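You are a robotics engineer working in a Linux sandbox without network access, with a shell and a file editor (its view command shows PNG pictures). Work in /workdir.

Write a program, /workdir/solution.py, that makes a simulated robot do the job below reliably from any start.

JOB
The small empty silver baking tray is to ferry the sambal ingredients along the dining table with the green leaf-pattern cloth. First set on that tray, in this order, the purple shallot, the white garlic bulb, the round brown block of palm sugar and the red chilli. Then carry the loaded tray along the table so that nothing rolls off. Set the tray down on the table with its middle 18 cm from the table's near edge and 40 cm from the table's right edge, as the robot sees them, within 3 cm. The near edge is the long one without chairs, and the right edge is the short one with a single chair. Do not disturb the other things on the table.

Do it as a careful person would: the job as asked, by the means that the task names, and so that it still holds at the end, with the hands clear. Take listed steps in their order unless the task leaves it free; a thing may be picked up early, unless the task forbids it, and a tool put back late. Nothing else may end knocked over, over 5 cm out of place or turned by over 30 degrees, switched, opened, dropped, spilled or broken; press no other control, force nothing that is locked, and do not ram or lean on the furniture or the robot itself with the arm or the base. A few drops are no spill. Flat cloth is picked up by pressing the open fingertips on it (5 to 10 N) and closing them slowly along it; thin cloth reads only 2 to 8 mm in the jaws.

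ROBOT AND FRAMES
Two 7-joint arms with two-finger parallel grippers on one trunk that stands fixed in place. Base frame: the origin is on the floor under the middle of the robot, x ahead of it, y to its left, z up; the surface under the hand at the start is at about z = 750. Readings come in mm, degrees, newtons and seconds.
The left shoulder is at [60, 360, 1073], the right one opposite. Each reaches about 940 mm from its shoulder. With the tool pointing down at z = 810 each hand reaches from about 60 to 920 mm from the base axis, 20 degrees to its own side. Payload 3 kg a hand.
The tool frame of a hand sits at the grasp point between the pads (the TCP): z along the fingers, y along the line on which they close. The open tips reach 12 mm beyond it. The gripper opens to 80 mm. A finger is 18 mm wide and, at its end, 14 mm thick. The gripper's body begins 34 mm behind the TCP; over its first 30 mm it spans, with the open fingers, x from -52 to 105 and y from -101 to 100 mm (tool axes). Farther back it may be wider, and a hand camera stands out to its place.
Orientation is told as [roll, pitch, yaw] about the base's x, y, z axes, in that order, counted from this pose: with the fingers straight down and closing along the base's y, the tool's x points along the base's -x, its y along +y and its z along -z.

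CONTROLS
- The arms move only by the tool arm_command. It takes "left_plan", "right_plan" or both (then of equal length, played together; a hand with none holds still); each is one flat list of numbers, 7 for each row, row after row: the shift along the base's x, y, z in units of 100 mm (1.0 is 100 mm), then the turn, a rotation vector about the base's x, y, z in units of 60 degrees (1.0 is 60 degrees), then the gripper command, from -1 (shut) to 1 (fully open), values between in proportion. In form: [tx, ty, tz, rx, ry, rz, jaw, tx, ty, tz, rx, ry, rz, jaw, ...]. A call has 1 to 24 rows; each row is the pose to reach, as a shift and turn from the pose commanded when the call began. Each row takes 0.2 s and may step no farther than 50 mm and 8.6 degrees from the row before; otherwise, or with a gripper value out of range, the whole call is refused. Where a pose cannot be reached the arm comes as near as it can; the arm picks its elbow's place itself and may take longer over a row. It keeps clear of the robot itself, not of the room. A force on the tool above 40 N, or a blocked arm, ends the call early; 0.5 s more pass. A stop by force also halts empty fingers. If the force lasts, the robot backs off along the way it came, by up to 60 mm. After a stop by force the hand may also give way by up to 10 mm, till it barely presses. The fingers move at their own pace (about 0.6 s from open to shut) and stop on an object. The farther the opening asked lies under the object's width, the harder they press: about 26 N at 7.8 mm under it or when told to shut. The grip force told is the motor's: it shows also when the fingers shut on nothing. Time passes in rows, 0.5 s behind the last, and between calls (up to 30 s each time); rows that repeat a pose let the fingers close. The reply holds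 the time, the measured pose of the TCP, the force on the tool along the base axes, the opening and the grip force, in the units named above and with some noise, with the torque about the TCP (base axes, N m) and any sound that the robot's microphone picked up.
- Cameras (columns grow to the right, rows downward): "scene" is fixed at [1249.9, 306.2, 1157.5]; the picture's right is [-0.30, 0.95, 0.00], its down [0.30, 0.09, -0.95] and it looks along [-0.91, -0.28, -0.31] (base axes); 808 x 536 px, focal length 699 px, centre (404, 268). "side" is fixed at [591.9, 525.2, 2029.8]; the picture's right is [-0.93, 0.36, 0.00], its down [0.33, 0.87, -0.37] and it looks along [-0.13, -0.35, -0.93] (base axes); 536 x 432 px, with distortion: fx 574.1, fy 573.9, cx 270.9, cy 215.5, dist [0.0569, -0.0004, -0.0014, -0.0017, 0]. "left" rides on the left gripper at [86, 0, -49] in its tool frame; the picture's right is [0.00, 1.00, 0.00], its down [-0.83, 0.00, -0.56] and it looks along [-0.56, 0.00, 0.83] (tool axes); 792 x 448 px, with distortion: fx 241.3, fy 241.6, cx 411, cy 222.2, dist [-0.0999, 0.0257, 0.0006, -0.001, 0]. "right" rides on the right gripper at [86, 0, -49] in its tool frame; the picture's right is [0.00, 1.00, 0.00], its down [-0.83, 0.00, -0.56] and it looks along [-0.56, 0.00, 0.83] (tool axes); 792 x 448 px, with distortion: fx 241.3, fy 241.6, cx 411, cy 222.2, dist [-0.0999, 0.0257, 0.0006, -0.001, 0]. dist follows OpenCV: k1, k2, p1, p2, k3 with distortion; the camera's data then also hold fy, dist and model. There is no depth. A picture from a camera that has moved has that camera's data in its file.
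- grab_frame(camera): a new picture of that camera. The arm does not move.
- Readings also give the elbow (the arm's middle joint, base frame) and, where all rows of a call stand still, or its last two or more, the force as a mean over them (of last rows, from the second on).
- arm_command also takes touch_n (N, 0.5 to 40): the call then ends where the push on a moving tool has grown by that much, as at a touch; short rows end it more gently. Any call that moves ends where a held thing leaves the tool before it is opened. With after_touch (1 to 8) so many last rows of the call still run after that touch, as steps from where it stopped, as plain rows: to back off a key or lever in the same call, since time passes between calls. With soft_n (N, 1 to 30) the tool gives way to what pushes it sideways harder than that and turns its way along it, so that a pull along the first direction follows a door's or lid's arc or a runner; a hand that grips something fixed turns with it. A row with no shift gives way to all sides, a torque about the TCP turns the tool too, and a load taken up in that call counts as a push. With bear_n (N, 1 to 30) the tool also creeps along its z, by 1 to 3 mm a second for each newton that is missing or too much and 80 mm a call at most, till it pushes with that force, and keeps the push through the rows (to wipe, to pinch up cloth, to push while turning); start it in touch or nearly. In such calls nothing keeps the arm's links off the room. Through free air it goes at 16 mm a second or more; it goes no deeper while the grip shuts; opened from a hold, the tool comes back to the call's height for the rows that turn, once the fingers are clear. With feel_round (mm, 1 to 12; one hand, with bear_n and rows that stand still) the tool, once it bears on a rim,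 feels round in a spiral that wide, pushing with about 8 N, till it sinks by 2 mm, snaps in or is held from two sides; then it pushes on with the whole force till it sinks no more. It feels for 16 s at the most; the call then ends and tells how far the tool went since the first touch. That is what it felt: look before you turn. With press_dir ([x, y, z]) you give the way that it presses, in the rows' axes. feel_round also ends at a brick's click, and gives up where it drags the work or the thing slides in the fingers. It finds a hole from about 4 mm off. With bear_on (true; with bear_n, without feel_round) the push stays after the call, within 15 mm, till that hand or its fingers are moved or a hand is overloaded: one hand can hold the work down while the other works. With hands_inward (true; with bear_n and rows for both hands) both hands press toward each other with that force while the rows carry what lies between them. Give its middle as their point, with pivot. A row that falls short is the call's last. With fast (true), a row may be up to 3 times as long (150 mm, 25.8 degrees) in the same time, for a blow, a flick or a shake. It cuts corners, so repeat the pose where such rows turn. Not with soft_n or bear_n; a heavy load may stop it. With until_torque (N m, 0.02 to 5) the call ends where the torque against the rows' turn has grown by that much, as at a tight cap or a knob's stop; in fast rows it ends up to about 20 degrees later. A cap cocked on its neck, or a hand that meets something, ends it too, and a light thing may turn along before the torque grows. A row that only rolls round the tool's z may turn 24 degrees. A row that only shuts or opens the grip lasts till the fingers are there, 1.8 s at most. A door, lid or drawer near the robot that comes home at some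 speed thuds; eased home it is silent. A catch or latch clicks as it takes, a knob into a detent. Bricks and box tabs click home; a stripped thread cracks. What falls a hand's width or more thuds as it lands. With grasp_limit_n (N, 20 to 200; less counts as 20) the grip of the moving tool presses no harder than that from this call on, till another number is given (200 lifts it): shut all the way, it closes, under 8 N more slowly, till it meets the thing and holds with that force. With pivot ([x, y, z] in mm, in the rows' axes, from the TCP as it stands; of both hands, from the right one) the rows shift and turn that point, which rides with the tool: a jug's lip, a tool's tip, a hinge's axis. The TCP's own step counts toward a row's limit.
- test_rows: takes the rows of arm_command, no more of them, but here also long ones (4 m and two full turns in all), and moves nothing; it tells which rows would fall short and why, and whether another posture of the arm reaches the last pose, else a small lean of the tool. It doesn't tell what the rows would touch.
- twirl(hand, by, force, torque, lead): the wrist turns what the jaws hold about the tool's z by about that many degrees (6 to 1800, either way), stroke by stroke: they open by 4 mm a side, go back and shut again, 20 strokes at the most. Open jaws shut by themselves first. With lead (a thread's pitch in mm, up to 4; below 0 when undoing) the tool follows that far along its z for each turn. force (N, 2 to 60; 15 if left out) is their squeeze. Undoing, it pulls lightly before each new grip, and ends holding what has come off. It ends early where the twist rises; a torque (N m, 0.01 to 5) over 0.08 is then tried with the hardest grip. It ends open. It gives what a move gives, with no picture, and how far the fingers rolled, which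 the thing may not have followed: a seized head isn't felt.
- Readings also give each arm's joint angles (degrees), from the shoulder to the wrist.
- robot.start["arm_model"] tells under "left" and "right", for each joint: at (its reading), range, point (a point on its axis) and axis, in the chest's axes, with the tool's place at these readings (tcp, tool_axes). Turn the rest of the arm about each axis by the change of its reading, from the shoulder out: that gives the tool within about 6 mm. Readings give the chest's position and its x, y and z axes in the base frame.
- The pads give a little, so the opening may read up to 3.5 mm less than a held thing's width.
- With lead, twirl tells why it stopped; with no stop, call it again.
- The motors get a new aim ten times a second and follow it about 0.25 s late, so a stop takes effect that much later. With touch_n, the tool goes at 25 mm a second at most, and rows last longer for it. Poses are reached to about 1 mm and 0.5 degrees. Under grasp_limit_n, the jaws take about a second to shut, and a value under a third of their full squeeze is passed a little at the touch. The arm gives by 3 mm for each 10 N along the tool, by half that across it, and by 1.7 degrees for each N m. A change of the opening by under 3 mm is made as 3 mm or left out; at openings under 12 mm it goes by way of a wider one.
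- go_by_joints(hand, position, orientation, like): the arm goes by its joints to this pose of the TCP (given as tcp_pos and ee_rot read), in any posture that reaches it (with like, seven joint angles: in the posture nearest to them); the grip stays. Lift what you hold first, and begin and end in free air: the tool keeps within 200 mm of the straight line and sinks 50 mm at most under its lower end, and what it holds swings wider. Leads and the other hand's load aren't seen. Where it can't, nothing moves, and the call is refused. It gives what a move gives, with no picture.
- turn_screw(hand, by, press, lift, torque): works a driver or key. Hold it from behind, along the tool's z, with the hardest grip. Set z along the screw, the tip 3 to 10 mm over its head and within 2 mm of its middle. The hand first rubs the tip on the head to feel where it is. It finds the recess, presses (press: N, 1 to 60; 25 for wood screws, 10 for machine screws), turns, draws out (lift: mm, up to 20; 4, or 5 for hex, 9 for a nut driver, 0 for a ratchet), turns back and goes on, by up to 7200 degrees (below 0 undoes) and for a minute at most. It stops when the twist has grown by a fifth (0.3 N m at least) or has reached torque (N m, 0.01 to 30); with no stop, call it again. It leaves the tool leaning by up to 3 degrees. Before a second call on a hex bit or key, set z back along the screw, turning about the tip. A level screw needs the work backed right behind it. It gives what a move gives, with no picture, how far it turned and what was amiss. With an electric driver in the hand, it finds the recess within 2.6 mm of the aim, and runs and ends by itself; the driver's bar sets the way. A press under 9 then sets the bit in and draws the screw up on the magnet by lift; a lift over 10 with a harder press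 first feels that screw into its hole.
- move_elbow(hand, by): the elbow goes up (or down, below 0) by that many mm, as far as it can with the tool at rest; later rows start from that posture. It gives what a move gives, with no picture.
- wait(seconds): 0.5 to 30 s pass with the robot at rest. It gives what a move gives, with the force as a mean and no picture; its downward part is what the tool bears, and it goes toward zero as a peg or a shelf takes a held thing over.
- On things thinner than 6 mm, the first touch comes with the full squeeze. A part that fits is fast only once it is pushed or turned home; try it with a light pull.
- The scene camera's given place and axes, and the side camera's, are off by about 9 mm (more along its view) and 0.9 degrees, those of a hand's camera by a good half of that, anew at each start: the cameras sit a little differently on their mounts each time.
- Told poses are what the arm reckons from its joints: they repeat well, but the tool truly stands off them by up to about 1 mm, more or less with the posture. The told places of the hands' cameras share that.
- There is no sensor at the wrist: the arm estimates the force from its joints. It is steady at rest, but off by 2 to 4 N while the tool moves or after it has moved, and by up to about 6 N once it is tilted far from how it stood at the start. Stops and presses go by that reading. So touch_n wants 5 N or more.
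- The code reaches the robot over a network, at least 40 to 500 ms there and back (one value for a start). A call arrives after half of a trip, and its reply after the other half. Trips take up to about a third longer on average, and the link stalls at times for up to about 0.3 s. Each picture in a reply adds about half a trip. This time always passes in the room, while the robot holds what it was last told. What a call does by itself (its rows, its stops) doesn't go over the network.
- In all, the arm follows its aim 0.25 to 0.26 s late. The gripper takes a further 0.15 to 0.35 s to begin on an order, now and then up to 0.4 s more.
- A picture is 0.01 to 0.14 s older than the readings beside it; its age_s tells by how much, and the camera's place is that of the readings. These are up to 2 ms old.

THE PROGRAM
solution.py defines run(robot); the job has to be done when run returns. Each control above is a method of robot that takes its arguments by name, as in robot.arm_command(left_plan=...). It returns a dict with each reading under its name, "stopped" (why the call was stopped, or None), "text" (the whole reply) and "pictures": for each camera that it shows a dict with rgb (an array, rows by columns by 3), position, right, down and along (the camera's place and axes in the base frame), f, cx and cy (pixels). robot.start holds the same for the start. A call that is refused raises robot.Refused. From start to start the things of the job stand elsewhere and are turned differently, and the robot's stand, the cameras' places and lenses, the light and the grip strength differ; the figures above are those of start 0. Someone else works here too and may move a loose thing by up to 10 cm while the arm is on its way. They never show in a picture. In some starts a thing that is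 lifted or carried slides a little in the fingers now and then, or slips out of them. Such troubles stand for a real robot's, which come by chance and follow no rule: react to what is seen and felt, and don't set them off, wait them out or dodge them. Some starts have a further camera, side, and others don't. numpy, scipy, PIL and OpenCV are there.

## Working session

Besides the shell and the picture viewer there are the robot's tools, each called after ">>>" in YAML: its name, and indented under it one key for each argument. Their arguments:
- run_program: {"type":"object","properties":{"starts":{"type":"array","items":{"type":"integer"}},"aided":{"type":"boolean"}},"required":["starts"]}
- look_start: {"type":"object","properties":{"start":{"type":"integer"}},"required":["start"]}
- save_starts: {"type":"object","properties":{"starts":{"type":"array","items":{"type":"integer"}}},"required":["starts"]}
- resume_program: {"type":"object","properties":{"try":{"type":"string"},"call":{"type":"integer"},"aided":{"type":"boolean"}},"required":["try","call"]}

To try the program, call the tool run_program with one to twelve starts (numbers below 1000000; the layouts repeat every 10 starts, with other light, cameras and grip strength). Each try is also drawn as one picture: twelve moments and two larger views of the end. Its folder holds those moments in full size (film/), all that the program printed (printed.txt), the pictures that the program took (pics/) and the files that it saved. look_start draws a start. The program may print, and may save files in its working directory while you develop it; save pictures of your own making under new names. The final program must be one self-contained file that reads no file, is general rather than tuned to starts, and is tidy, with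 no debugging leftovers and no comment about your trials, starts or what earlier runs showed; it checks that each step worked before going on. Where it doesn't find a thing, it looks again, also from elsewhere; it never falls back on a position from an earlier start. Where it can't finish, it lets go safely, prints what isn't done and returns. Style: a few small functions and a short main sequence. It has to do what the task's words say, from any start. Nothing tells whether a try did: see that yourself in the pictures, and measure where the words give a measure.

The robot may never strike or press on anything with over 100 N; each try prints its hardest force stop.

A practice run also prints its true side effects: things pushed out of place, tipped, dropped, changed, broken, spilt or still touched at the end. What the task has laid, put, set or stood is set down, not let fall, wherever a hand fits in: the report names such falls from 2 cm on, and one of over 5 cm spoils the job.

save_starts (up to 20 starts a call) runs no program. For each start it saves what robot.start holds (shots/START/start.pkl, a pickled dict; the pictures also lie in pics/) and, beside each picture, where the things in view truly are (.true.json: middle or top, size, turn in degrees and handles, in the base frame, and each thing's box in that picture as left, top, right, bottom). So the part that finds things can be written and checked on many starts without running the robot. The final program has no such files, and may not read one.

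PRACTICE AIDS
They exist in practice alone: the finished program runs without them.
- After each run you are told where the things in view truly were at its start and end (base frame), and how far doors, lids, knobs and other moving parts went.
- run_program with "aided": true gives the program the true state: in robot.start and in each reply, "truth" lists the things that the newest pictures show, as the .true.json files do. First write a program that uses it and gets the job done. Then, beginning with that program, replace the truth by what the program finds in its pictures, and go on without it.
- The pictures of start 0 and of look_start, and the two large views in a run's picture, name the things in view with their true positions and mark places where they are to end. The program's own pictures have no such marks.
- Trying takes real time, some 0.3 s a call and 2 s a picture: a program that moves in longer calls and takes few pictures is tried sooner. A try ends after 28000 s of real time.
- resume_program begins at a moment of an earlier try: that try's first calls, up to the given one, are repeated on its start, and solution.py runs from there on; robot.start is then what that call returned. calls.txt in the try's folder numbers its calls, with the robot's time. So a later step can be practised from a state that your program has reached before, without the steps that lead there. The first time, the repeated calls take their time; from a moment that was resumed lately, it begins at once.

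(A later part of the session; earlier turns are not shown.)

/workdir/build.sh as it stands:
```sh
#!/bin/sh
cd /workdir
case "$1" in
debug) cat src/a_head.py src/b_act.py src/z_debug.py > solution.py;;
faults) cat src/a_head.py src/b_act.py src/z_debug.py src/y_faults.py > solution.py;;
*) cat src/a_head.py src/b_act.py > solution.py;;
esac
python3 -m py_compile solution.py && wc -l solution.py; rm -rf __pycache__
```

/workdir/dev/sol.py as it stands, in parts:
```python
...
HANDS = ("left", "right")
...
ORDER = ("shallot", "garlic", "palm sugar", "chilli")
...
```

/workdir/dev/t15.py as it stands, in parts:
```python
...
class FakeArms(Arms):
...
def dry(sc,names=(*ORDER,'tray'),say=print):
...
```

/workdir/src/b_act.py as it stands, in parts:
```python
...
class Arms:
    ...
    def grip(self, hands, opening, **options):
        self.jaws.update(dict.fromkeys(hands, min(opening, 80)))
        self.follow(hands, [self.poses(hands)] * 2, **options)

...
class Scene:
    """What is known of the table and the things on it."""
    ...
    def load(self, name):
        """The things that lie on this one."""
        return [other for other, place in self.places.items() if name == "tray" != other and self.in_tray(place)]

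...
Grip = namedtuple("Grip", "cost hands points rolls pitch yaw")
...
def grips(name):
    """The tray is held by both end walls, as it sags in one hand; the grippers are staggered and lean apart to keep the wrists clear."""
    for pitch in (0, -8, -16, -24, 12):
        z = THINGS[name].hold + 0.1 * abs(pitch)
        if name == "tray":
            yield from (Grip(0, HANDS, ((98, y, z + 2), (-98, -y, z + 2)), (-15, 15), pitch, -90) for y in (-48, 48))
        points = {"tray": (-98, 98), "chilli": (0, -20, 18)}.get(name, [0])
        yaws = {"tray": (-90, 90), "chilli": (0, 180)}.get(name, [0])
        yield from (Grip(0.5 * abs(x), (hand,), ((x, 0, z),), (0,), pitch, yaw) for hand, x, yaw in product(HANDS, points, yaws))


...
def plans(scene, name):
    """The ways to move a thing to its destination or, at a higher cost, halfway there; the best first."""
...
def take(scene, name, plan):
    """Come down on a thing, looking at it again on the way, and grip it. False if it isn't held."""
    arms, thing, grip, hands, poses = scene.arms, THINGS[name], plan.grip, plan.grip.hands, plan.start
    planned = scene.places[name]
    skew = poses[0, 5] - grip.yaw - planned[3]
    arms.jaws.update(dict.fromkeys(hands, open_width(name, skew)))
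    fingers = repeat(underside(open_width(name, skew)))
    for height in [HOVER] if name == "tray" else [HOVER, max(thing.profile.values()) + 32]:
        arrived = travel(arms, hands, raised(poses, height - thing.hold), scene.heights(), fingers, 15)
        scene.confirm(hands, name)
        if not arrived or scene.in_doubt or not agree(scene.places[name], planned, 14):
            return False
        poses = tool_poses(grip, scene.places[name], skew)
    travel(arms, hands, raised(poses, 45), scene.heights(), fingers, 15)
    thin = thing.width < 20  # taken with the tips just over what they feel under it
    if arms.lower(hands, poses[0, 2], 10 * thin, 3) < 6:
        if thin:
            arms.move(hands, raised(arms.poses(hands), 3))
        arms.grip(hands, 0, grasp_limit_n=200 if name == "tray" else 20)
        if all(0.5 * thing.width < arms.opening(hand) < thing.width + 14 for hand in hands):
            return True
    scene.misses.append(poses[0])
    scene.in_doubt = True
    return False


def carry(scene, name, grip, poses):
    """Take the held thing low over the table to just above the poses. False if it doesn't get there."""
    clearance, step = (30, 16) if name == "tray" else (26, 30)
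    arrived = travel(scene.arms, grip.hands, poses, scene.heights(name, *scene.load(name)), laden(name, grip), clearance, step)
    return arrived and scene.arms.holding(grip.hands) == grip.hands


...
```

>>> resume_program:
  try: "runs/014_start69"
  call: 97

```text
start 69: the program ran to its end; ended at 277 s after 54 calls; force stops 0; side effects: none; picture: runs/018_start69/film.png
truly, at the start (base frame, mm): shallot middle [524.0, 160.0, 770.0], turned -67.0 degrees; cake tin top [451.0, 341.0, 754.0], turned -90.0 degrees; garlic bulb middle [533.0, -37.0, 774.0], turned -41.0 degrees; palm sugar block middle [538.0, 56.0, 772.0], turned 125.0 degrees; chilli middle [634.0, -173.0, 758.0], turned -104.0 degrees; cake tin middle [451.0, 341.0, 761.0], turned -90.0 degrees; dining table top [800.0, 123.0, 750.0], turned -90.0 degrees; tiffin lid middle [750.0, -240.0, 833.0], turned -90.0 degrees; tiffin tin middle [750.0, -240.0, 780.0], turned -90.0 degrees; table spoon middle [730.0, 300.0, 752.0], turned -30.0 degrees; tea spoon middle [695.0, 460.0, 756.0], turned -65.0 degrees; tiffin tin middle [750.0, -385.0, 780.0], turned -90.0 degrees; coffee cup middle [806.0, 490.0, 789.0], turned 180.0 degrees; sugar bowl middle [850.0, 310.0, 771.0], turned -90.0 degrees; tea spoon middle [695.0, 570.0, 756.0], turned -65.0 degrees; nasi lemak packet middle [751.0, 129.0, 773.0]
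truly, at the end (base frame, mm): shallot middle [607.0, -171.0, 774.0], turned -89.0 degrees; cake tin top [556.0, -176.0, 754.0], turned -90.0 degrees; garlic bulb middle [513.0, -165.0, 778.0], turned -53.0 degrees; palm sugar block middle [561.0, -208.0, 776.0], turned 113.0 degrees; chilli middle [561.0, -123.0, 762.0], turned 7.0 degrees; cake tin middle [556.0, -176.0, 761.0], turned -90.0 degrees; dining table top [800.0, 123.0, 750.0], turned -90.0 degrees
```

>>> resume_program:
  try: "runs/014_start60"
  call: 97

```text
start 60: the program ran to its end; ended at 246 s after 54 calls; force stops 0; side effects: none; picture: runs/019_start60/film.png
truly, at the start (base frame, mm): shallot middle [540.0, -33.0, 770.0], turned -61.0 degrees; cake tin top [493.0, 358.0, 754.0], turned -90.0 degrees; garlic bulb middle [655.0, -44.0, 774.0], turned 148.0 degrees; palm sugar block middle [573.0, 110.0, 772.0], turned 137.0 degrees; chilli middle [478.0, -249.0, 758.0], turned 11.0 degrees; cake tin middle [493.0, 358.0, 761.0], turned -90.0 degrees; dining table top [850.0, 72.0, 750.0], turned -90.0 degrees; tiffin lid middle [800.0, -290.0, 833.0], turned -90.0 degrees; tiffin tin middle [800.0, -290.0, 780.0], turned -90.0 degrees; table spoon middle [780.0, 250.0, 752.0], turned -30.0 degrees; tea spoon middle [745.0, 410.0, 756.0], turned -65.0 degrees; nasi lemak packet middle [801.0, 79.0, 773.0]; melamine plate middle [800.0, 80.0, 761.0], turned -90.0 degrees; tiffin tin middle [800.0, -435.0, 780.0], turned -90.0 degrees; sugar bowl middle [900.0, 260.0, 771.0], turned -90.0 degrees; coffee cup middle [856.0, 440.0, 789.0], turned 180.0 degrees
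truly, at the end (base frame, mm): shallot middle [656.0, -221.0, 774.0], turned -85.0 degrees; cake tin top [607.0, -224.0, 754.0], turned -91.0 degrees; garlic bulb middle [566.0, -212.0, 778.0], turned 147.0 degrees; palm sugar block middle [608.0, -256.0, 776.0], turned 100.0 degrees; chilli middle [622.0, -171.0, 762.0], turned 5.0 degrees; cake tin middle [607.0, -224.0, 761.0], turned -91.0 degrees; dining table top [850.0, 72.0, 750.0], turned -90.0 degrees
```

>>> resume_program:
  try: "runs/014_start63"
  call: 98

```text
start 63: the program ran to its end; ended at 262 s after 53 calls; force stops 0; side effects: none; picture: runs/020_start63/film.png
truly, at the start (base frame, mm): shallot middle [589.0, -102.0, 770.0], turned 59.0 degrees; cake tin top [537.0, 120.0, 754.0], turned -90.0 degrees; garlic bulb middle [467.0, -197.0, 774.0], turned 79.0 degrees; palm sugar block middle [681.0, -106.0, 772.0], turned -106.0 degrees; chilli middle [603.0, -205.0, 758.0], turned 152.0 degrees; cake tin middle [537.0, 120.0, 761.0], turned -90.0 degrees; dining table top [850.0, 72.0, 750.0], turned -90.0 degrees; tiffin lid middle [800.0, -290.0, 833.0], turned -90.0 degrees; nasi lemak packet middle [801.0, 79.0, 773.0]; tiffin tin middle [800.0, -435.0, 780.0], turned -90.0 degrees; table spoon middle [780.0, 250.0, 752.0], turned -30.0 degrees; melamine plate middle [800.0, 80.0, 761.0], turned -90.0 degrees; tiffin tin middle [800.0, -290.0, 780.0], turned -90.0 degrees; sugar bowl middle [900.0, 260.0, 771.0], turned -90.0 degrees; tea spoon middle [745.0, 410.0, 756.0], turned -65.0 degrees; sauce dish middle [910.0, -10.0, 761.0], turned -90.0 degrees
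truly, at the end (base frame, mm): shallot middle [660.0, -223.0, 774.0], turned 33.0 degrees; cake tin top [609.0, -229.0, 754.0], turned -90.0 degrees; garlic bulb middle [566.0, -217.0, 778.0], turned 67.0 degrees; palm sugar block middle [613.0, -261.0, 776.0], turned -105.0 degrees; chilli middle [601.0, -178.0, 762.0], turned -171.0 degrees; cake tin middle [609.0, -229.0, 761.0], turned -90.0 degrees; dining table top [850.0, 72.0, 750.0], turned -90.0 degrees
```

```bash
cd /workdir && for d in runs/017_* runs/018_* runs/019_* runs/020_*; do echo "== $d"; awk '/PLAN tray/{f=1} f' $d/log.txt | grep -E 'PLAN|lower|\. (left|right)|gap|LEAN|STOP|TEST|MOVED' | sed -e 's/F \[[^]]*\]//' -e 's/\[\[.*//' | cut -c1-130; done
```

```text
== runs/017_start62
[210] PLAN tray 3.9 (('left', 'right'), ((98, 48, 20.0), (-98, -48, 20.0)), (-15, 15), 0, -90) [530.3 240.  769.  -15.    0.    0.
[210]      gap 98 [530.5, 238.6, 890.6] [176.0, 327.0, 1376.9] [303.1, -285.0, 1278.0]
[228]      gap 86 [530.5, 241.1, 814.0] [230.0, 300.0, 1344.9] [328.1, -275.2, 1238.1]
[231]      gap 80 [531.3, 240.9, 769.0] [263.0, 292.0, 1319.8] [339.9, -266.1, 1211.0]
[235]    lower left -0.6 touch 
[235]      gap 80 [531.4, 240.9, 772.2] [259.9, 291.9, 1322.1] [340.0, -266.9, 1212.9]
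[237]      gap 79 [531.4, 242.4, 772.3] [260.0, 291.0, 1321.8] [340.1, -266.0, 1212.9]
[237]      . left [531.4, 242.4, 772.3] [-14.3, 0.2, 0.0] open 6.0  grip 33.4 
[237]      . right [625.4, 43.3, 770.8] [14.2, 0.3, 0.1] open 6.5  grip 33.2 
[238]      gap 108 [601.4, -97.5, 798.0] [265.1, 160.9, 1231.0] [321.0, -430.9, 1254.8]
[238]      . left [601.4, -97.5, 798.0] [-14.6, 0.4, 0.0] open 5.8  grip 33.0 
[238]      . right [696.7, -296.3, 798.9] [14.6, -0.3, 0.1] open 6.5  grip 32.8 
[244]      gap 115 [608.4, -128.6, 798.7] [268.1, 151.0, 1213.0] [320.1, -444.1, 1251.8]
[244]      . left [608.4, -128.6, 798.7] [-14.9, 0.0, 0.0] open 6.0  grip 32.8 
[244]      . right [703.0, -327.7, 799.2] [15.1, -0.2, -0.5] open 6.5  grip 33.4 
[246]      gap 114 [608.1, -130.3, 772.3] [274.0, 146.2, 1196.2] [331.1, -441.9, 1236.0]
[246]      . left [608.1, -130.3, 772.3] [-14.7, -0.1, -0.1] open 6.0  grip 33.1 touch
[246]      . right [702.4, -329.7, 771.7] [14.3, 0.2, -0.2] open 6.1  grip 32.9 touch
[249]    lower left 2.7 touch 
[249]      gap 115 [608.5, -131.4, 772.6] [276.1, 148.0, 1196.9] [331.0, -444.1, 1235.9]
[251]      gap 121 [608.0, -131.1, 898.9] [246.9, 172.8, 1264.2] [282.0, -432.0, 1301.9]
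[253]      gap 122 [608.7, -131.5, 959.7] [236.2, 184.9, 1285.9] [260.0, -422.9, 1322.8]
== runs/018_start69
[197] PLAN tray 4.7 (('left', 'right'), ((98, -48, 20.0), (-98, 48, 20.0)), (-15, 15), 0, -90) [501.5 439.4 770.7 -15.    0.   -0.
[197]      gap 101 [501.2, 438.9, 893.3] [158.2, 382.9, 1383.9] [247.9, -195.2, 1283.0]
[215]      gap 109 [499.8, 440.9, 814.7] [218.0, 401.0, 1356.0] [264.0, -171.0, 1244.9]
[218]      gap 113 [499.9, 440.7, 768.9] [252.9, 413.0, 1330.9] [276.1, -160.0, 1215.1]
[222]    lower left -1.9 touch 
[222]      gap 113 [499.8, 440.8, 771.3] [251.0, 412.9, 1333.1] [274.8, -161.1, 1217.0]
[223]      gap 109 [499.8, 441.5, 771.6] [251.0, 411.0, 1333.0] [274.1, -159.9, 1217.1]
[223]      . left [499.8, 441.5, 771.6] [-14.4, 0.0, 0.2] open 6.2  grip 34.0 
[223]      . right [404.4, 242.5, 771.4] [14.4, 0.2, 0.3] open 6.2  grip 33.6 
[225]      gap 129 [568.5, 101.3, 800.6] [273.0, 281.9, 1308.7] [272.0, -364.0, 1321.9]
[225]      . left [568.5, 101.3, 800.6] [-14.4, 0.3, 0.1] open 6.2  grip 34.5 
[225]      . right [474.4, -97.9, 802.8] [14.8, -0.2, 0.1] open 4.7  grip 33.4 
[230]      gap 131 [604.2, -77.9, 800.2] [291.0, 202.1, 1242.1] [241.0, -465.1, 1324.0]
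[230]      . left [604.2, -77.9, 800.2] [-15.0, 0.0, 0.1] open 6.5  grip 33.8 
[230]      . right [509.0, -276.4, 800.3] [15.0, 0.1, 0.1] open 4.7  grip 33.9 
[234]      gap 130 [603.0, -77.5, 775.7] [295.9, 196.0, 1227.9] [259.0, -462.1, 1311.1]
[234]      . left [603.0, -77.5, 775.7] [-14.2, -0.1, 0.1] open 6.0  grip 33.6 touch
[234]      . right [510.0, -276.7, 778.8] [14.7, 0.0, 0.2] open 4.7  grip 33.8 touch
[237]      gap 129 [603.9, -77.8, 775.1] [296.0, 195.1, 1227.0] [259.0, -462.1, 1311.1]
[237]      . left [603.9, -77.8, 775.1] [-14.0, -0.1, -0.1] open 6.0  grip 34.1 touch
[237]      . right [510.0, -276.7, 778.4] [14.7, 0.1, 0.1] open 4.7  grip 34.1 touch
[238]    lower left 4.4 touch 
[238]      gap 131 [604.3, -78.1, 775.9] [298.2, 198.0, 1228.1] [259.0, -465.0, 1310.1]
[240]      gap 117 [604.8, -78.3, 900.4] [260.1, 222.1, 1291.1] [161.2, -442.0, 1373.0]
[243]      gap 129 [605.0, -78.2, 959.8] [243.1, 232.8, 1312.1] [120.1, -458.9, 1377.9]
== runs/019_start60
[174] PLAN tray 4.8 (('left', 'right'), ((98, -48, 20.0), (-98, 48, 20.0)), (-15, 15), 0, -90) [544.1 456.5 768.6 -15.    0.    0.
[174]      gap 101 [544.8, 455.0, 890.8] [189.1, 400.9, 1370.0] [268.9, -187.1, 1254.0]
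[192]      gap 106 [543.5, 457.6, 813.6] [237.1, 426.0, 1339.8] [280.1, -166.2, 1216.0]
[195]      gap 108 [543.4, 458.1, 768.8] [264.9, 438.9, 1314.8] [285.8, -154.0, 1189.0]
[199]    lower left 0.1 touch 
[199]      gap 109 [543.3, 458.0, 770.9] [263.0, 438.0, 1316.0] [285.0, -155.0, 1191.1]
[200]      gap 106 [543.8, 458.8, 771.5] [263.1, 437.0, 1317.2] [285.1, -154.0, 1191.1]
[200]      . left [543.8, 458.8, 771.5] [-14.6, -0.2, -0.1] open 6.3  grip 21.9 
[200]      . right [446.5, 260.4, 771.6] [14.6, -0.1, -0.4] open 6.3  grip 21.6 
[201]      gap 134 [610.0, 114.0, 798.1] [296.1, 300.1, 1291.1] [291.2, -359.9, 1304.0]
[201]      . left [610.0, 114.0, 798.1] [-14.6, 0.0, 0.0] open 6.3  grip 21.5 
[201]      . right [513.5, -84.5, 797.7] [14.6, -0.1, -0.2] open 6.3  grip 22.0 
[207]      gap 127 [659.2, -127.4, 798.6] [317.1, 187.0, 1176.0] [252.2, -481.8, 1308.0]
[207]      . left [659.2, -127.4, 798.6] [-15.0, 0.1, -0.3] open 6.3  grip 21.4 
[207]      . right [560.8, -325.8, 799.7] [15.2, 0.1, -0.4] open 6.3  grip 22.3 
[211]      gap 127 [658.7, -127.1, 775.5] [320.0, 184.0, 1162.0] [265.1, -485.0, 1293.9]
[211]      . left [658.7, -127.1, 775.5] [-14.6, -0.2, -0.6] open 6.3  grip 22.3 touch
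[211]      . right [561.7, -325.9, 778.8] [15.5, 0.2, -0.5] open 4.4  grip 21.9 touch
[214]      gap 126 [658.6, -125.8, 772.5] [321.0, 184.1, 1159.9] [266.0, -483.2, 1294.9]
[214]      . left [658.6, -125.8, 772.5] [-14.5, -0.2, -0.7] open 6.3  grip 21.9 touch
[214]      . right [561.4, -324.7, 778.8] [15.2, 0.2, -0.6] open 4.6  grip 21.7 touch
[215]    lower left 3.9 touch 
[215]      gap 127 [658.4, -127.2, 773.7] [321.1, 185.2, 1161.1] [265.9, -486.0, 1293.1]
[216]      gap 115 [658.4, -127.8, 898.3] [299.2, 201.1, 1229.1] [189.1, -450.0, 1358.9]
[218]      gap 105 [658.6, -127.6, 960.3] [287.9, 207.9, 1251.1] [152.1, -403.9, 1383.0]
== runs/020_start63
[188] PLAN tray 3.8 (('left', 'right'), ((98, -48, 20.0), (-98, 48, 20.0)), (-15, 15), 0, -90) [585.5 219.  768.5 -15.    0.   -0.
[188]      gap 113 [585.4, 219.0, 890.5] [212.9, 315.0, 1358.1] [245.0, -317.0, 1338.9]
[205]      gap 107 [583.8, 220.2, 812.9] [259.0, 301.1, 1325.0] [284.1, -295.0, 1301.0]
[208]      gap 104 [583.5, 219.5, 768.1] [286.0, 297.1, 1300.1] [304.0, -279.1, 1274.0]
[212]    lower left -0.4 touch 
[212]      gap 105 [583.4, 219.5, 770.8] [285.0, 298.0, 1301.9] [303.0, -279.9, 1275.9]
[214]      gap 101 [583.2, 220.4, 769.5] [284.9, 296.2, 1301.0] [301.1, -278.0, 1277.0]
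[214]      . left [583.2, 220.4, 769.5] [-14.1, 0.1, 0.0] open 6.8  grip 33.9 
[214]      . right [488.0, 22.9, 771.6] [14.1, -0.3, -0.1] open 6.1  grip 33.8 
[215]      gap 110 [652.0, -120.7, 798.8] [297.1, 166.2, 1185.9] [253.2, -469.1, 1313.0]
[215]      . left [652.0, -120.7, 798.8] [-14.9, 0.4, 0.3] open 7.1  grip 34.2 
[215]      . right [557.3, -318.5, 799.3] [14.8, -0.3, 0.1] open 6.1  grip 34.4 
[221]      gap 109 [654.7, -129.2, 798.3] [297.1, 162.0, 1178.9] [252.1, -473.9, 1311.1]
[221]      . left [654.7, -129.2, 798.3] [-14.6, 0.0, 0.2] open 7.1  grip 34.3 
[221]      . right [558.9, -326.8, 798.3] [15.2, -0.2, 0.0] open 6.1  grip 33.5 
[222]      gap 107 [652.8, -129.7, 770.2] [298.9, 156.1, 1160.9] [269.1, -475.9, 1295.0]
[222]      . left [652.8, -129.7, 770.2] [-14.4, -0.2, 0.1] open 6.8  grip 34.3 touch
[222]      . right [558.9, -327.9, 772.2] [15.0, 0.1, 0.2] open 6.1  grip 33.7 touch
[225]    lower left 1.7 touch 
[225]      gap 108 [654.2, -131.3, 771.9] [299.8, 157.9, 1163.0] [268.9, -480.3, 1292.9]
[227]      gap 98 [654.3, -131.1, 898.4] [277.1, 175.9, 1231.9] [187.0, -439.0, 1362.9]
[229]      gap 88 [654.1, -131.5, 958.9] [268.0, 185.0, 1254.0] [150.0, -383.1, 1385.8]
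```

```bash
cd /workdir && python3 - <<'EOF'
p='src/b_act.py'; s=open(p).read()
s=s.replace("""            yield from (Grip(0, HANDS, ((98, y, z + 2), (-98, -y, z + 2)), (-15, 15), pitch, -90) for y in (-48, 48))
""","""            for cost, y in ((0, -48), (9, 48)):
                yield Grip(cost, HANDS, ((98, y, z + 2), (-98, -y, z + 2)), (-15, 15), pitch, -90)
""")
s=s.replace("clearance, step = (30, 16) if name == \"tray\" else (26, 30)","clearance, step = (30, 16) if name == \"tray\" else (26, 30)")
open(p,'w').write(s)
EOF
cat src/a_head.py src/b_act.py > dev/sol.py; cat > dev/t19.py <<'EOF'
import sys; sys.path.insert(0,'dev')
from t15 import *
for r in range(10):
    sc=Scene(FakeArms()); sc.table,sc.clutter,sc.places=pickle.load(open(f'dev/scene{r}.pkl','rb'))
    dry(sc,ORDER,lambda *a:None)
    print(r,[(round(p.cost),len(p.grip.hands),p.grip.points[0][1],p.grip.pitch,p.targets.__name__[0]) for p in plans(sc,'tray')[:7]])
EOF
python3 dev/t19.py
```

```text
0 [(5, 2, -48, 0, 'd'), (10, 2, -48, -8, 'd'), (12, 2, -48, 12, 'd'), (14, 2, 48, 0, 'd'), (15, 2, -48, -16, 'd'), (19, 2, 48, -8, 'd'), (20, 2, -48, -24, 'd')]
1 [(5, 2, -48, 0, 'd'), (9, 2, -48, -8, 'd'), (12, 2, -48, 12, 'd'), (14, 2, 48, 0, 'd'), (14, 2, -48, -16, 'd'), (18, 2, 48, -8, 'd'), (19, 2, -48, -24, 'd')]
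2 [(6, 2, -48, 0, 'd'), (10, 2, -48, -8, 'd'), (14, 2, 48, 0, 'd'), (15, 2, -48, -16, 'd'), (19, 2, 48, -8, 'd'), (20, 2, -48, -24, 'd'), (21, 2, 48, 12, 'd')]
3 [(5, 2, -48, 0, 'd'), (10, 2, -48, -8, 'd'), (12, 2, -48, 12, 'd'), (14, 2, 48, 0, 'd'), (15, 2, -48, -16, 'd'), (19, 2, 48, -8, 'd'), (20, 2, -48, -24, 'd')]
4 [(5, 2, -48, 0, 'd'), (10, 2, -48, -8, 'd'), (14, 2, 48, 0, 'd'), (15, 2, -48, -16, 'd'), (19, 2, 48, -8, 'd'), (20, 2, -48, -24, 'd'), (21, 2, 48, 12, 'd')]
5 [(5, 2, -48, 0, 'd'), (10, 2, -48, -8, 'd'), (14, 2, 48, 0, 'd'), (15, 2, -48, -16, 'd'), (19, 2, 48, -8, 'd'), (21, 2, 48, 12, 'd'), (22, 2, -48, 0, 'h')]
6 [(5, 2, -48, 0, 'd'), (10, 2, -48, -8, 'd'), (13, 2, -48, 12, 'd'), (14, 2, 48, 0, 'd'), (15, 2, -48, -16, 'd'), (19, 2, 48, -8, 'd'), (20, 2, -48, -24, 'd')]
7 [(11, 2, -48, 0, 'd'), (11, 2, -48, -8, 'd'), (14, 2, 48, 0, 'd'), (15, 2, -48, -16, 'd'), (18, 2, -48, 12, 'd'), (19, 2, 48, -8, 'd'), (20, 2, -48, -24, 'd')]
8 [(11, 2, -48, 0, 'd'), (14, 2, 48, 0, 'd'), (14, 2, -48, -8, 'd'), (14, 2, -48, -16, 'd'), (15, 2, -48, 12, 'd'), (19, 2, 48, -8, 'd'), (20, 2, -48, -24, 'd')]
9 [(12, 2, -48, 0, 'd'), (14, 2, 48, 0, 'd'), (16, 2, -48, -8, 'd'), (18, 2, -48, 12, 'd'), (18, 2, 48, -8, 'd'), (20, 2, -48, -16, 'd'), (21, 2, 48, 12, 'd')]
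```

```bash
cd /workdir && sed -i 's/arms.move(hands, raised(arms.poses(hands), 3))/arms.move(hands, raised(arms.poses(hands), 1.5))/' src/b_act.py && grep -n "raised(arms.poses(hands), 1.5)" src/b_act.py && grep -n "((0, -48), (9, 48))" src/b_act.py && ./build.sh debug && python3 -c "import solution"
```

```text
373:            arms.move(hands, raised(arms.poses(hands), 1.5))
233:            for cost, y in ((0, -48), (9, 48)):
883 solution.py
```

>>> run_program:
  starts: [70,71,72,73,74,75,76,77,78,79]

```text
start 70: the program ran to its end; ended at 255 s after 132 calls; force stops 0; side effects: none; picture: runs/021_start70/film.png
truly, at the start (base frame, mm): shallot middle [540.0, -33.0, 770.0], turned -61.0 degrees; cake tin top [493.0, 358.0, 754.0], turned -90.0 degrees; garlic bulb middle [655.0, -44.0, 774.0], turned 148.0 degrees; palm sugar block middle [573.0, 110.0, 772.0], turned 137.0 degrees; chilli middle [478.0, -249.0, 758.0], turned 11.0 degrees; cake tin middle [493.0, 358.0, 761.0], turned -90.0 degrees; dining table top [850.0, 72.0, 750.0], turned -90.0 degrees; tiffin lid middle [800.0, -290.0, 833.0], turned -90.0 degrees; tiffin tin middle [800.0, -290.0, 780.0], turned -90.0 degrees; tiffin tin middle [800.0, -435.0, 780.0], turned -90.0 degrees; sauce dish middle [920.0, -120.0, 761.0], turned -90.0 degrees; table spoon middle [780.0, 250.0, 752.0], turned -30.0 degrees; tea spoon middle [745.0, 410.0, 756.0], turned -65.0 degrees; nasi lemak packet middle [801.0, 79.0, 773.0]; sauce dish middle [910.0, -10.0, 761.0], turned -90.0 degrees; melamine plate middle [800.0, 80.0, 761.0], turned -90.0 degrees
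truly, at the end (base frame, mm): shallot middle [655.0, -222.0, 774.0], turned -76.0 degrees; cake tin top [605.0, -228.0, 754.0], turned -90.0 degrees; garlic bulb middle [563.0, -215.0, 778.0], turned 148.0 degrees; palm sugar block middle [608.0, -259.0, 776.0], turned 122.0 degrees; chilli middle [622.0, -174.0, 762.0], turned 5.0 degrees; cake tin middle [605.0, -228.0, 761.0], turned -90.0 degrees; dining table top [850.0, 72.0, 750.0], turned -90.0 degrees

start 71: the program ran to its end; ended at 199 s after 131 calls; force stops 0; side effects: none; picture: runs/021_start71/film.png
truly, at the start (base frame, mm): shallot middle [601.0, 106.0, 770.0], turned -159.0 degrees; cake tin top [471.0, 142.0, 754.0], turned -90.0 degrees; garlic bulb middle [500.0, -170.0, 774.0], turned -32.0 degrees; palm sugar block middle [603.0, -18.0, 772.0], turned -17.0 degrees; chilli middle [435.0, -85.0, 758.0], turned 17.0 degrees; cake tin middle [471.0, 142.0, 761.0], turned -90.0 degrees; dining table top [800.0, 72.0, 750.0], turned -90.0 degrees; tiffin lid middle [750.0, -290.0, 833.0], turned -90.0 degrees; table spoon middle [730.0, 250.0, 752.0], turned -30.0 degrees; nasi lemak packet middle [751.0, 79.0, 773.0]; melamine plate middle [750.0, 80.0, 761.0], turned -90.0 degrees; sugar bowl middle [850.0, 260.0, 771.0], turned -90.0 degrees; tiffin tin middle [750.0, -290.0, 780.0], turned -90.0 degrees; tea spoon middle [695.0, 410.0, 756.0], turned -65.0 degrees; coffee cup middle [806.0, 440.0, 789.0], turned 180.0 degrees; tiffin tin middle [750.0, -435.0, 780.0], turned -90.0 degrees
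truly, at the end (base frame, mm): shallot middle [608.0, -221.0, 774.0], turned -175.0 degrees; cake tin top [558.0, -228.0, 754.0], turned -90.0 degrees; garlic bulb middle [516.0, -215.0, 778.0], turned -48.0 degrees; palm sugar block middle [561.0, -259.0, 776.0], turned -23.0 degrees; chilli middle [568.0, -174.0, 762.0], turned 5.0 degrees; cake tin middle [558.0, -228.0, 761.0], turned -90.0 degrees; dining table top [800.0, 72.0, 750.0], turned -90.0 degrees

start 72: the program ran to its end; ended at 209 s after 133 calls; force stops 0; side effects: none; picture: runs/021_start72/film.png
truly, at the start (base frame, mm): shallot middle [525.0, 3.0, 770.0], turned -77.0 degrees; cake tin top [578.0, 142.0, 754.0], turned -90.0 degrees; garlic bulb middle [589.0, -8.0, 774.0], turned -180.0 degrees; palm sugar block middle [828.0, -133.0, 772.0], turned 153.0 degrees; chilli middle [665.0, -220.0, 758.0], turned 70.0 degrees; cake tin middle [578.0, 142.0, 761.0], turned -90.0 degrees; dining table top [900.0, 72.0, 750.0], turned -90.0 degrees; tiffin lid middle [850.0, -290.0, 833.0], turned -90.0 degrees; table spoon middle [830.0, 250.0, 752.0], turned -30.0 degrees; nasi lemak packet middle [851.0, 79.0, 773.0]; tiffin tin middle [850.0, -290.0, 780.0], turned -90.0 degrees; melamine plate middle [850.0, 80.0, 761.0], turned -90.0 degrees; tea spoon middle [795.0, 410.0, 756.0], turned -65.0 degrees; tiffin tin middle [850.0, -435.0, 780.0], turned -90.0 degrees
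truly, at the end (base frame, mm): shallot middle [708.0, -224.0, 774.0], turned -33.0 degrees; cake tin top [658.0, -229.0, 754.0], turned -91.0 degrees; garlic bulb middle [615.0, -216.0, 778.0], turned -149.0 degrees; palm sugar block middle [661.0, -260.0, 776.0], turned 167.0 degrees; chilli middle [664.0, -174.0, 762.0], turned 8.0 degrees; cake tin middle [658.0, -229.0, 761.0], turned -91.0 degrees; dining table top [900.0, 72.0, 750.0], turned -90.0 degrees

start 73: the program ran to its end; ended at 208 s after 135 calls; force stops 0; side effects: none; picture: runs/021_start73/film.png
truly, at the start (base frame, mm): shallot middle [589.0, -102.0, 770.0], turned 59.0 degrees; cake tin top [537.0, 120.0, 754.0], turned -90.0 degrees; garlic bulb middle [467.0, -197.0, 774.0], turned 79.0 degrees; palm sugar block middle [681.0, -106.0, 772.0], turned -106.0 degrees; chilli middle [603.0, -205.0, 758.0], turned 152.0 degrees; cake tin middle [537.0, 120.0, 761.0], turned -90.0 degrees; dining table top [850.0, 72.0, 750.0], turned -90.0 degrees; nasi lemak packet middle [801.0, 79.0, 773.0]; table spoon middle [780.0, 250.0, 752.0], turned -30.0 degrees; melamine plate middle [800.0, 80.0, 761.0], turned -90.0 degrees; sugar bowl middle [900.0, 260.0, 771.0], turned -90.0 degrees; tea spoon middle [745.0, 410.0, 756.0], turned -65.0 degrees; sauce dish middle [910.0, -10.0, 761.0], turned -90.0 degrees; tiffin lid middle [800.0, -290.0, 833.0], turned -90.0 degrees; coffee cup middle [856.0, 440.0, 789.0], turned 180.0 degrees
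truly, at the end (base frame, mm): shallot middle [659.0, -220.0, 774.0], turned 33.0 degrees; cake tin top [608.0, -226.0, 754.0], turned -90.0 degrees; garlic bulb middle [566.0, -210.0, 778.0], turned 67.0 degrees; palm sugar block middle [613.0, -258.0, 776.0], turned -107.0 degrees; chilli middle [604.0, -164.0, 761.0], turned -179.0 degrees; cake tin middle [608.0, -226.0, 761.0], turned -90.0 degrees; dining table top [850.0, 72.0, 750.0], turned -90.0 degrees

start 74: the program ran to its end; ended at 265 s after 137 calls; force stops 0; side effects: none; picture: runs/021_start74/film.png
truly, at the start (base frame, mm): shallot middle [521.0, -78.0, 770.0], turned 93.0 degrees; cake tin top [504.0, 293.0, 754.0], turned -90.0 degrees; garlic bulb middle [600.0, -312.0, 774.0], turned 120.0 degrees; palm sugar block middle [520.0, -178.0, 772.0], turned 67.0 degrees; chilli middle [635.0, -88.0, 758.0], turned 50.0 degrees; cake tin middle [504.0, 293.0, 761.0], turned -90.0 degrees; dining table top [850.0, 23.0, 750.0], turned -90.0 degrees; table spoon middle [780.0, 200.0, 752.0], turned -30.0 degrees; tiffin lid middle [800.0, -340.0, 833.0], turned -90.0 degrees; nasi lemak packet middle [801.0, 29.0, 773.0]; melamine plate middle [800.0, 30.0, 761.0], turned -90.0 degrees; tea spoon middle [745.0, 360.0, 756.0], turned -65.0 degrees; tiffin tin middle [800.0, -340.0, 780.0], turned -90.0 degrees; tiffin tin middle [800.0, -485.0, 780.0], turned -90.0 degrees; sugar bowl middle [900.0, 210.0, 771.0], turned -90.0 degrees; coffee cup middle [856.0, 390.0, 789.0], turned 180.0 degrees
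truly, at the end (base frame, mm): shallot middle [655.0, -275.0, 774.0], turned 79.0 degrees; cake tin top [607.0, -280.0, 754.0], turned -90.0 degrees; garlic bulb middle [564.0, -268.0, 778.0], turned 120.0 degrees; palm sugar block middle [611.0, -313.0, 776.0], turned 67.0 degrees; chilli middle [619.0, -227.0, 762.0], turned 7.0 degrees; cake tin middle [607.0, -280.0, 761.0], turned -90.0 degrees; dining table top [850.0, 23.0, 750.0], turned -90.0 degrees

start 75: the program ran to its end; ended at 294 s after 136 calls; force stops 0; side effects: none; picture: runs/021_start75/film.png
truly, at the start (base frame, mm): shallot middle [572.0, 29.0, 770.0], turned -78.0 degrees; cake tin top [489.0, 323.0, 754.0], turned -90.0 degrees; garlic bulb middle [513.0, -338.0, 774.0], turned -138.0 degrees; palm sugar block middle [600.0, 151.0, 772.0], turned -163.0 degrees; chilli middle [654.0, -25.0, 758.0], turned -83.0 degrees; cake tin middle [489.0, 323.0, 761.0], turned -90.0 degrees; dining table top [850.0, 22.0, 750.0], turned -90.0 degrees; tiffin lid middle [800.0, -340.0, 833.0], turned -90.0 degrees; tea spoon middle [745.0, 360.0, 756.0], turned -65.0 degrees; table spoon middle [780.0, 200.0, 752.0], turned -30.0 degrees; tiffin tin middle [800.0, -340.0, 780.0], turned -90.0 degrees; tiffin tin middle [800.0, -485.0, 780.0], turned -90.0 degrees; nasi lemak packet middle [801.0, 29.0, 773.0]; tea spoon middle [745.0, 470.0, 756.0], turned -65.0 degrees; coffee cup middle [856.0, 390.0, 789.0], turned 180.0 degrees; melamine plate middle [800.0, 30.0, 761.0], turned -90.0 degrees
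truly, at the end (base frame, mm): shallot middle [658.0, -271.0, 774.0], turned -100.0 degrees; cake tin top [608.0, -276.0, 754.0], turned -90.0 degrees; garlic bulb middle [566.0, -261.0, 778.0], turned -124.0 degrees; palm sugar block middle [611.0, -310.0, 776.0], turned 168.0 degrees; chilli middle [617.0, -223.0, 762.0], turned 8.0 degrees; cake tin middle [608.0, -276.0, 761.0], turned -90.0 degrees; dining table top [850.0, 22.0, 750.0], turned -90.0 degrees

start 76: the program ran to its end; ended at 230 s after 133 calls; force stops 0; side effects: none; picture: runs/021_start76/film.png
truly, at the start (base frame, mm): shallot middle [629.0, 135.0, 770.0], turned 171.0 degrees; cake tin top [497.0, 178.0, 754.0], turned -90.0 degrees; garlic bulb middle [617.0, 1.0, 774.0], turned 101.0 degrees; palm sugar block middle [611.0, -218.0, 772.0], turned -44.0 degrees; chilli middle [766.0, -129.0, 758.0], turned 150.0 degrees; cake tin middle [497.0, 178.0, 761.0], turned -90.0 degrees; dining table top [850.0, 72.0, 750.0], turned -90.0 degrees; table spoon middle [780.0, 250.0, 752.0], turned -30.0 degrees; nasi lemak packet middle [801.0, 79.0, 773.0]; tea spoon middle [745.0, 410.0, 756.0], turned -65.0 degrees; melamine plate middle [800.0, 80.0, 761.0], turned -90.0 degrees; sugar bowl middle [900.0, 260.0, 771.0], turned -90.0 degrees; coffee cup middle [856.0, 440.0, 789.0], turned 180.0 degrees; tea spoon middle [745.0, 520.0, 756.0], turned -65.0 degrees; tiffin lid middle [800.0, -290.0, 833.0], turned -90.0 degrees; coffee tray middle [820.0, 530.0, 761.0], turned -90.0 degrees
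truly, at the end (base frame, mm): shallot middle [659.0, -224.0, 774.0], turned 157.0 degrees; cake tin top [607.0, -229.0, 754.0], turned -90.0 degrees; garlic bulb middle [567.0, -218.0, 778.0], turned 101.0 degrees; palm sugar block middle [610.0, -260.0, 776.0], turned -59.0 degrees; chilli middle [597.0, -181.0, 762.0], turned -172.0 degrees; cake tin middle [607.0, -229.0, 761.0], turned -90.0 degrees; dining table top [850.0, 72.0, 750.0], turned -90.0 degrees

start 77: the program ran to its end; ended at 289 s after 152 calls; force stops 0; side effects: none; picture: runs/021_start77/film.png
truly, at the start (base frame, mm): shallot middle [484.0, 204.0, 770.0], turned -137.0 degrees; cake tin top [512.0, 343.0, 754.0], turned -90.0 degrees; garlic bulb middle [573.0, -202.0, 774.0], turned 95.0 degrees; palm sugar block middle [476.0, 31.0, 772.0], turned -109.0 degrees; chilli middle [730.0, -109.0, 758.0], turned -137.0 degrees; cake tin middle [512.0, 343.0, 761.0], turned -90.0 degrees; dining table top [800.0, 72.0, 750.0], turned -90.0 degrees; tiffin lid middle [750.0, -290.0, 833.0], turned -90.0 degrees; tiffin tin middle [750.0, -290.0, 780.0], turned -90.0 degrees; tiffin tin middle [750.0, -435.0, 780.0], turned -90.0 degrees; table spoon middle [730.0, 250.0, 752.0], turned -30.0 degrees; nasi lemak packet middle [751.0, 79.0, 773.0]; melamine plate middle [750.0, 80.0, 761.0], turned -90.0 degrees; tea spoon middle [695.0, 410.0, 756.0], turned -65.0 degrees; sauce dish middle [870.0, -120.0, 761.0], turned -90.0 degrees; sugar bowl middle [850.0, 260.0, 771.0], turned -90.0 degrees
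truly, at the end (base frame, mm): shallot middle [609.0, -224.0, 774.0], turned 178.0 degrees; cake tin top [559.0, -230.0, 754.0], turned -90.0 degrees; garlic bulb middle [515.0, -217.0, 778.0], turned 80.0 degrees; palm sugar block middle [565.0, -261.0, 776.0], turned -109.0 degrees; chilli middle [549.0, -179.0, 762.0], turned -172.0 degrees; cake tin middle [559.0, -230.0, 761.0], turned -90.0 degrees; dining table top [800.0, 72.0, 750.0], turned -90.0 degrees

start 78: the program ran to its end; ended at 213 s after 133 calls; force stops 0; side effects: none; picture: runs/021_start78/film.png
truly, at the start (base frame, mm): shallot middle [440.0, -167.0, 770.0], turned -11.0 degrees; cake tin top [509.0, 172.0, 754.0], turned -90.0 degrees; garlic bulb middle [505.0, -168.0, 774.0], turned 9.0 degrees; palm sugar block middle [623.0, -83.0, 772.0], turned 177.0 degrees; chilli middle [497.0, -303.0, 758.0], turned 91.0 degrees; cake tin middle [509.0, 172.0, 761.0], turned -90.0 degrees; dining table top [800.0, 73.0, 750.0], turned -90.0 degrees; nasi lemak packet middle [751.0, 79.0, 773.0]; melamine plate middle [750.0, 80.0, 761.0], turned -90.0 degrees; tiffin lid middle [750.0, -290.0, 833.0], turned -90.0 degrees; table spoon middle [730.0, 250.0, 752.0], turned -30.0 degrees; tiffin tin middle [750.0, -290.0, 780.0], turned -90.0 degrees; tiffin tin middle [750.0, -435.0, 780.0], turned -90.0 degrees; sugar bowl middle [850.0, 260.0, 771.0], turned -90.0 degrees; sauce dish middle [860.0, -10.0, 761.0], turned -90.0 degrees; tea spoon middle [695.0, 410.0, 756.0], turned -65.0 degrees
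truly, at the end (base frame, mm): shallot middle [608.0, -225.0, 774.0], turned -24.0 degrees; cake tin top [558.0, -229.0, 754.0], turned -90.0 degrees; garlic bulb middle [516.0, -219.0, 778.0], turned -6.0 degrees; palm sugar block middle [561.0, -262.0, 776.0], turned 177.0 degrees; chilli middle [567.0, -176.0, 762.0], turned 9.0 degrees; cake tin middle [558.0, -229.0, 761.0], turned -90.0 degrees; dining table top [800.0, 73.0, 750.0], turned -90.0 degrees

start 79: the program ran to its end; ended at 237 s after 133 calls; force stops 0; side effects: none; picture: runs/021_start79/film.png
truly, at the start (base frame, mm): shallot middle [524.0, 160.0, 770.0], turned -67.0 degrees; cake tin top [451.0, 341.0, 754.0], turned -90.0 degrees; garlic bulb middle [533.0, -37.0, 774.0], turned -41.0 degrees; palm sugar block middle [538.0, 56.0, 772.0], turned 125.0 degrees; chilli middle [634.0, -173.0, 758.0], turned -104.0 degrees; cake tin middle [451.0, 341.0, 761.0], turned -90.0 degrees; dining table top [800.0, 123.0, 750.0], turned -90.0 degrees; tiffin lid middle [750.0, -240.0, 833.0], turned -90.0 degrees; tiffin tin middle [750.0, -240.0, 780.0], turned -90.0 degrees; table spoon middle [730.0, 300.0, 752.0], turned -30.0 degrees; nasi lemak packet middle [751.0, 129.0, 773.0]; melamine plate middle [750.0, 130.0, 761.0], turned -90.0 degrees; tea spoon middle [695.0, 460.0, 756.0], turned -65.0 degrees; tiffin tin middle [750.0, -385.0, 780.0], turned -90.0 degrees; sauce dish middle [870.0, -70.0, 761.0], turned -90.0 degrees; sugar bowl middle [850.0, 310.0, 771.0], turned -90.0 degrees
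truly, at the end (base frame, mm): shallot middle [606.0, -177.0, 774.0], turned -83.0 degrees; cake tin top [557.0, -179.0, 754.0], turned -91.0 degrees; garlic bulb middle [515.0, -168.0, 778.0], turned -55.0 degrees; palm sugar block middle [560.0, -213.0, 776.0], turned 109.0 degrees; chilli middle [545.0, -125.0, 762.0], turned 8.0 degrees; cake tin middle [557.0, -179.0, 761.0], turned -91.0 degrees; dining table top [800.0, 123.0, 750.0], turned -90.0 degrees
```

```bash
cd /workdir && python3 dev/odd.py 021 | cut -c1-220; for n in 70 71 72 73 74 75 76 77 78 79; do echo "$n mingap $(grep ' gap ' runs/021_start$n/log.txt | sed 's/.* gap \(-*[0-9]*\).*/\1/' | sort -n | head -1) $(grep 'PLAN tray' runs/021_start$n/log.txt | cut -c1-110)"; done
```

```text
== runs/021_start70 
   minq {'tray': 0.47, 'shallot': 0.66, 'garlic': 0.38, 'palm sugar': 0.51, 'chilli': 0.54}
== runs/021_start71 
   minq {'tray': 0.59, 'shallot': 0.69, 'garlic': 0.58, 'palm sugar': 0.46, 'chilli': 0.56}
== runs/021_start72 
   [78] PLAN palm sugar 14.8 (('right',), ((0, 0, 28.8),), (0,), -8, 0) [ 829.6 -132.4  778.5    0.    -8.   -30. ] [582.  110.6 782.5   0.   -8.    0.2] destinations 0.2s
   minq {'tray': 0.59, 'shallot': 0.7, 'garlic': 0.61, 'palm sugar': 0.52, 'chilli': 0.49}
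== runs/021_start73 
   minq {'tray': 0.55, 'shallot': 0.65, 'garlic': 0.45, 'palm sugar': 0.52, 'chilli': 0.54}
== runs/021_start74 
   minq {'tray': 0.53, 'shallot': 0.73, 'garlic': 0.4, 'palm sugar': 0.48, 'chilli': 0.55}
== runs/021_start75 
   minq {'tray': 0.47, 'shallot': 0.69, 'garlic': 0.43, 'palm sugar': 0.5, 'chilli': 0.56}
== runs/021_start76 
   minq {'tray': 0.53, 'shallot': 0.65, 'garlic': 0.47, 'palm sugar': 0.49, 'chilli': 0.51}
== runs/021_start77 
   [119] PLAN chilli 20.8 (('right',), ((0, 0, 14.5),), (0,), 0, 180) [737.1 -99.4 764.8   0.    0.   37.6] [ 488.2 -150.   764.8    0.     0.     7.6] halfway 6.7s
   [125]   locate chilli #24+1 True [ 727.8 -109.5  750.3  213.8] q [0.58] err  MOVED
   [128]   locate chilli #25+1 True [737.2 -99.7 750.3 216.2] q [0.61] err  MOVED
   minq {'tray': 0.51, 'shallot': 0.67, 'garlic': 0.35, 'palm sugar': 0.37, 'chilli': 0.44}
== runs/021_start78 
   minq {'tray': 0.49, 'shallot': 0.67, 'garlic': 0.54, 'palm sugar': 0.44, 'chilli': 0.53}
== runs/021_start79 
   [109] PLAN chilli 25.8 (('left',), ((0, 0, 15.3),), (0,), -8, 0) [ 634.9 -171.   764.2    0.    -8.   -64.8] [454.5 392.2 768.2   0.   -8.   -0.2] destinations 6.7s
   [123]   locate chilli #25+1 True [ 624.3 -200.2  748.9  241.1] q [0.69] err  MOVED
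   [151]   locate chilli #28+1 True [429.2 392.  752.9  -0.2] q [0.76] err  MOVED
   minq {'tray': 0.54, 'shallot': 0.69, 'garlic': 0.39, 'palm sugar': 0.45, 'chilli': 0.58}
70 mingap 98 [183] PLAN tray 4.8 (('left', 'right'), ((98, -48, 20.0), (-98, 48, 20.0)), (-15, 15), 0, -90) [543.8 457.6 76
71 mingap 72 [141] PLAN tray 4.0 (('left', 'right'), ((98, -48, 20.0), (-98, 48, 20.0)), (-15, 15), 0, -90) [521.6 240.8 76
72 mingap 93 [150] PLAN tray 5.5 (('left', 'right'), ((98, -48, 20.0), (-98, 48, 20.0)), (-15, 15), 0, -90) [627.  240.6 76
73 mingap 86 [151] PLAN tray 3.8 (('left', 'right'), ((98, -48, 20.0), (-98, 48, 20.0)), (-15, 15), 0, -90) [586.4 219.9 76
74 mingap 83 [192] PLAN tray 4.8 (('left', 'right'), ((98, -48, 20.0), (-98, 48, 20.0)), (-15, 15), 0, -90) [554.5 391.1 76
75 mingap 65 [214] PLAN tray 4.7 (('left', 'right'), ((98, -48, 20.0), (-98, 48, 20.0)), (-15, 15), 0, -90) [538.  422.  77
76 mingap 81 [163] PLAN tray 11.7 (('left', 'right'), ((98, -48, 20.0), (-98, 48, 20.0)), (-15, 15), 0, -90) [547.8 275.2 7
77 mingap 117 [217] PLAN tray 4.7 (('left', 'right'), ((98, -48, 20.0), (-98, 48, 20.0)), (-15, 15), 0, -90) [560.9 441.4 77
78 mingap 51 [151] PLAN tray 4.0 (('left', 'right'), ((98, -48, 20.0), (-98, 48, 20.0)), (-15, 15), 0, -90) [558.7 269.1 76
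79 mingap 102 [171] PLAN tray 4.7 (('left', 'right'), ((98, -48, 20.0), (-98, 48, 20.0)), (-15, 15), 0, -90) [501.  439.  76
```

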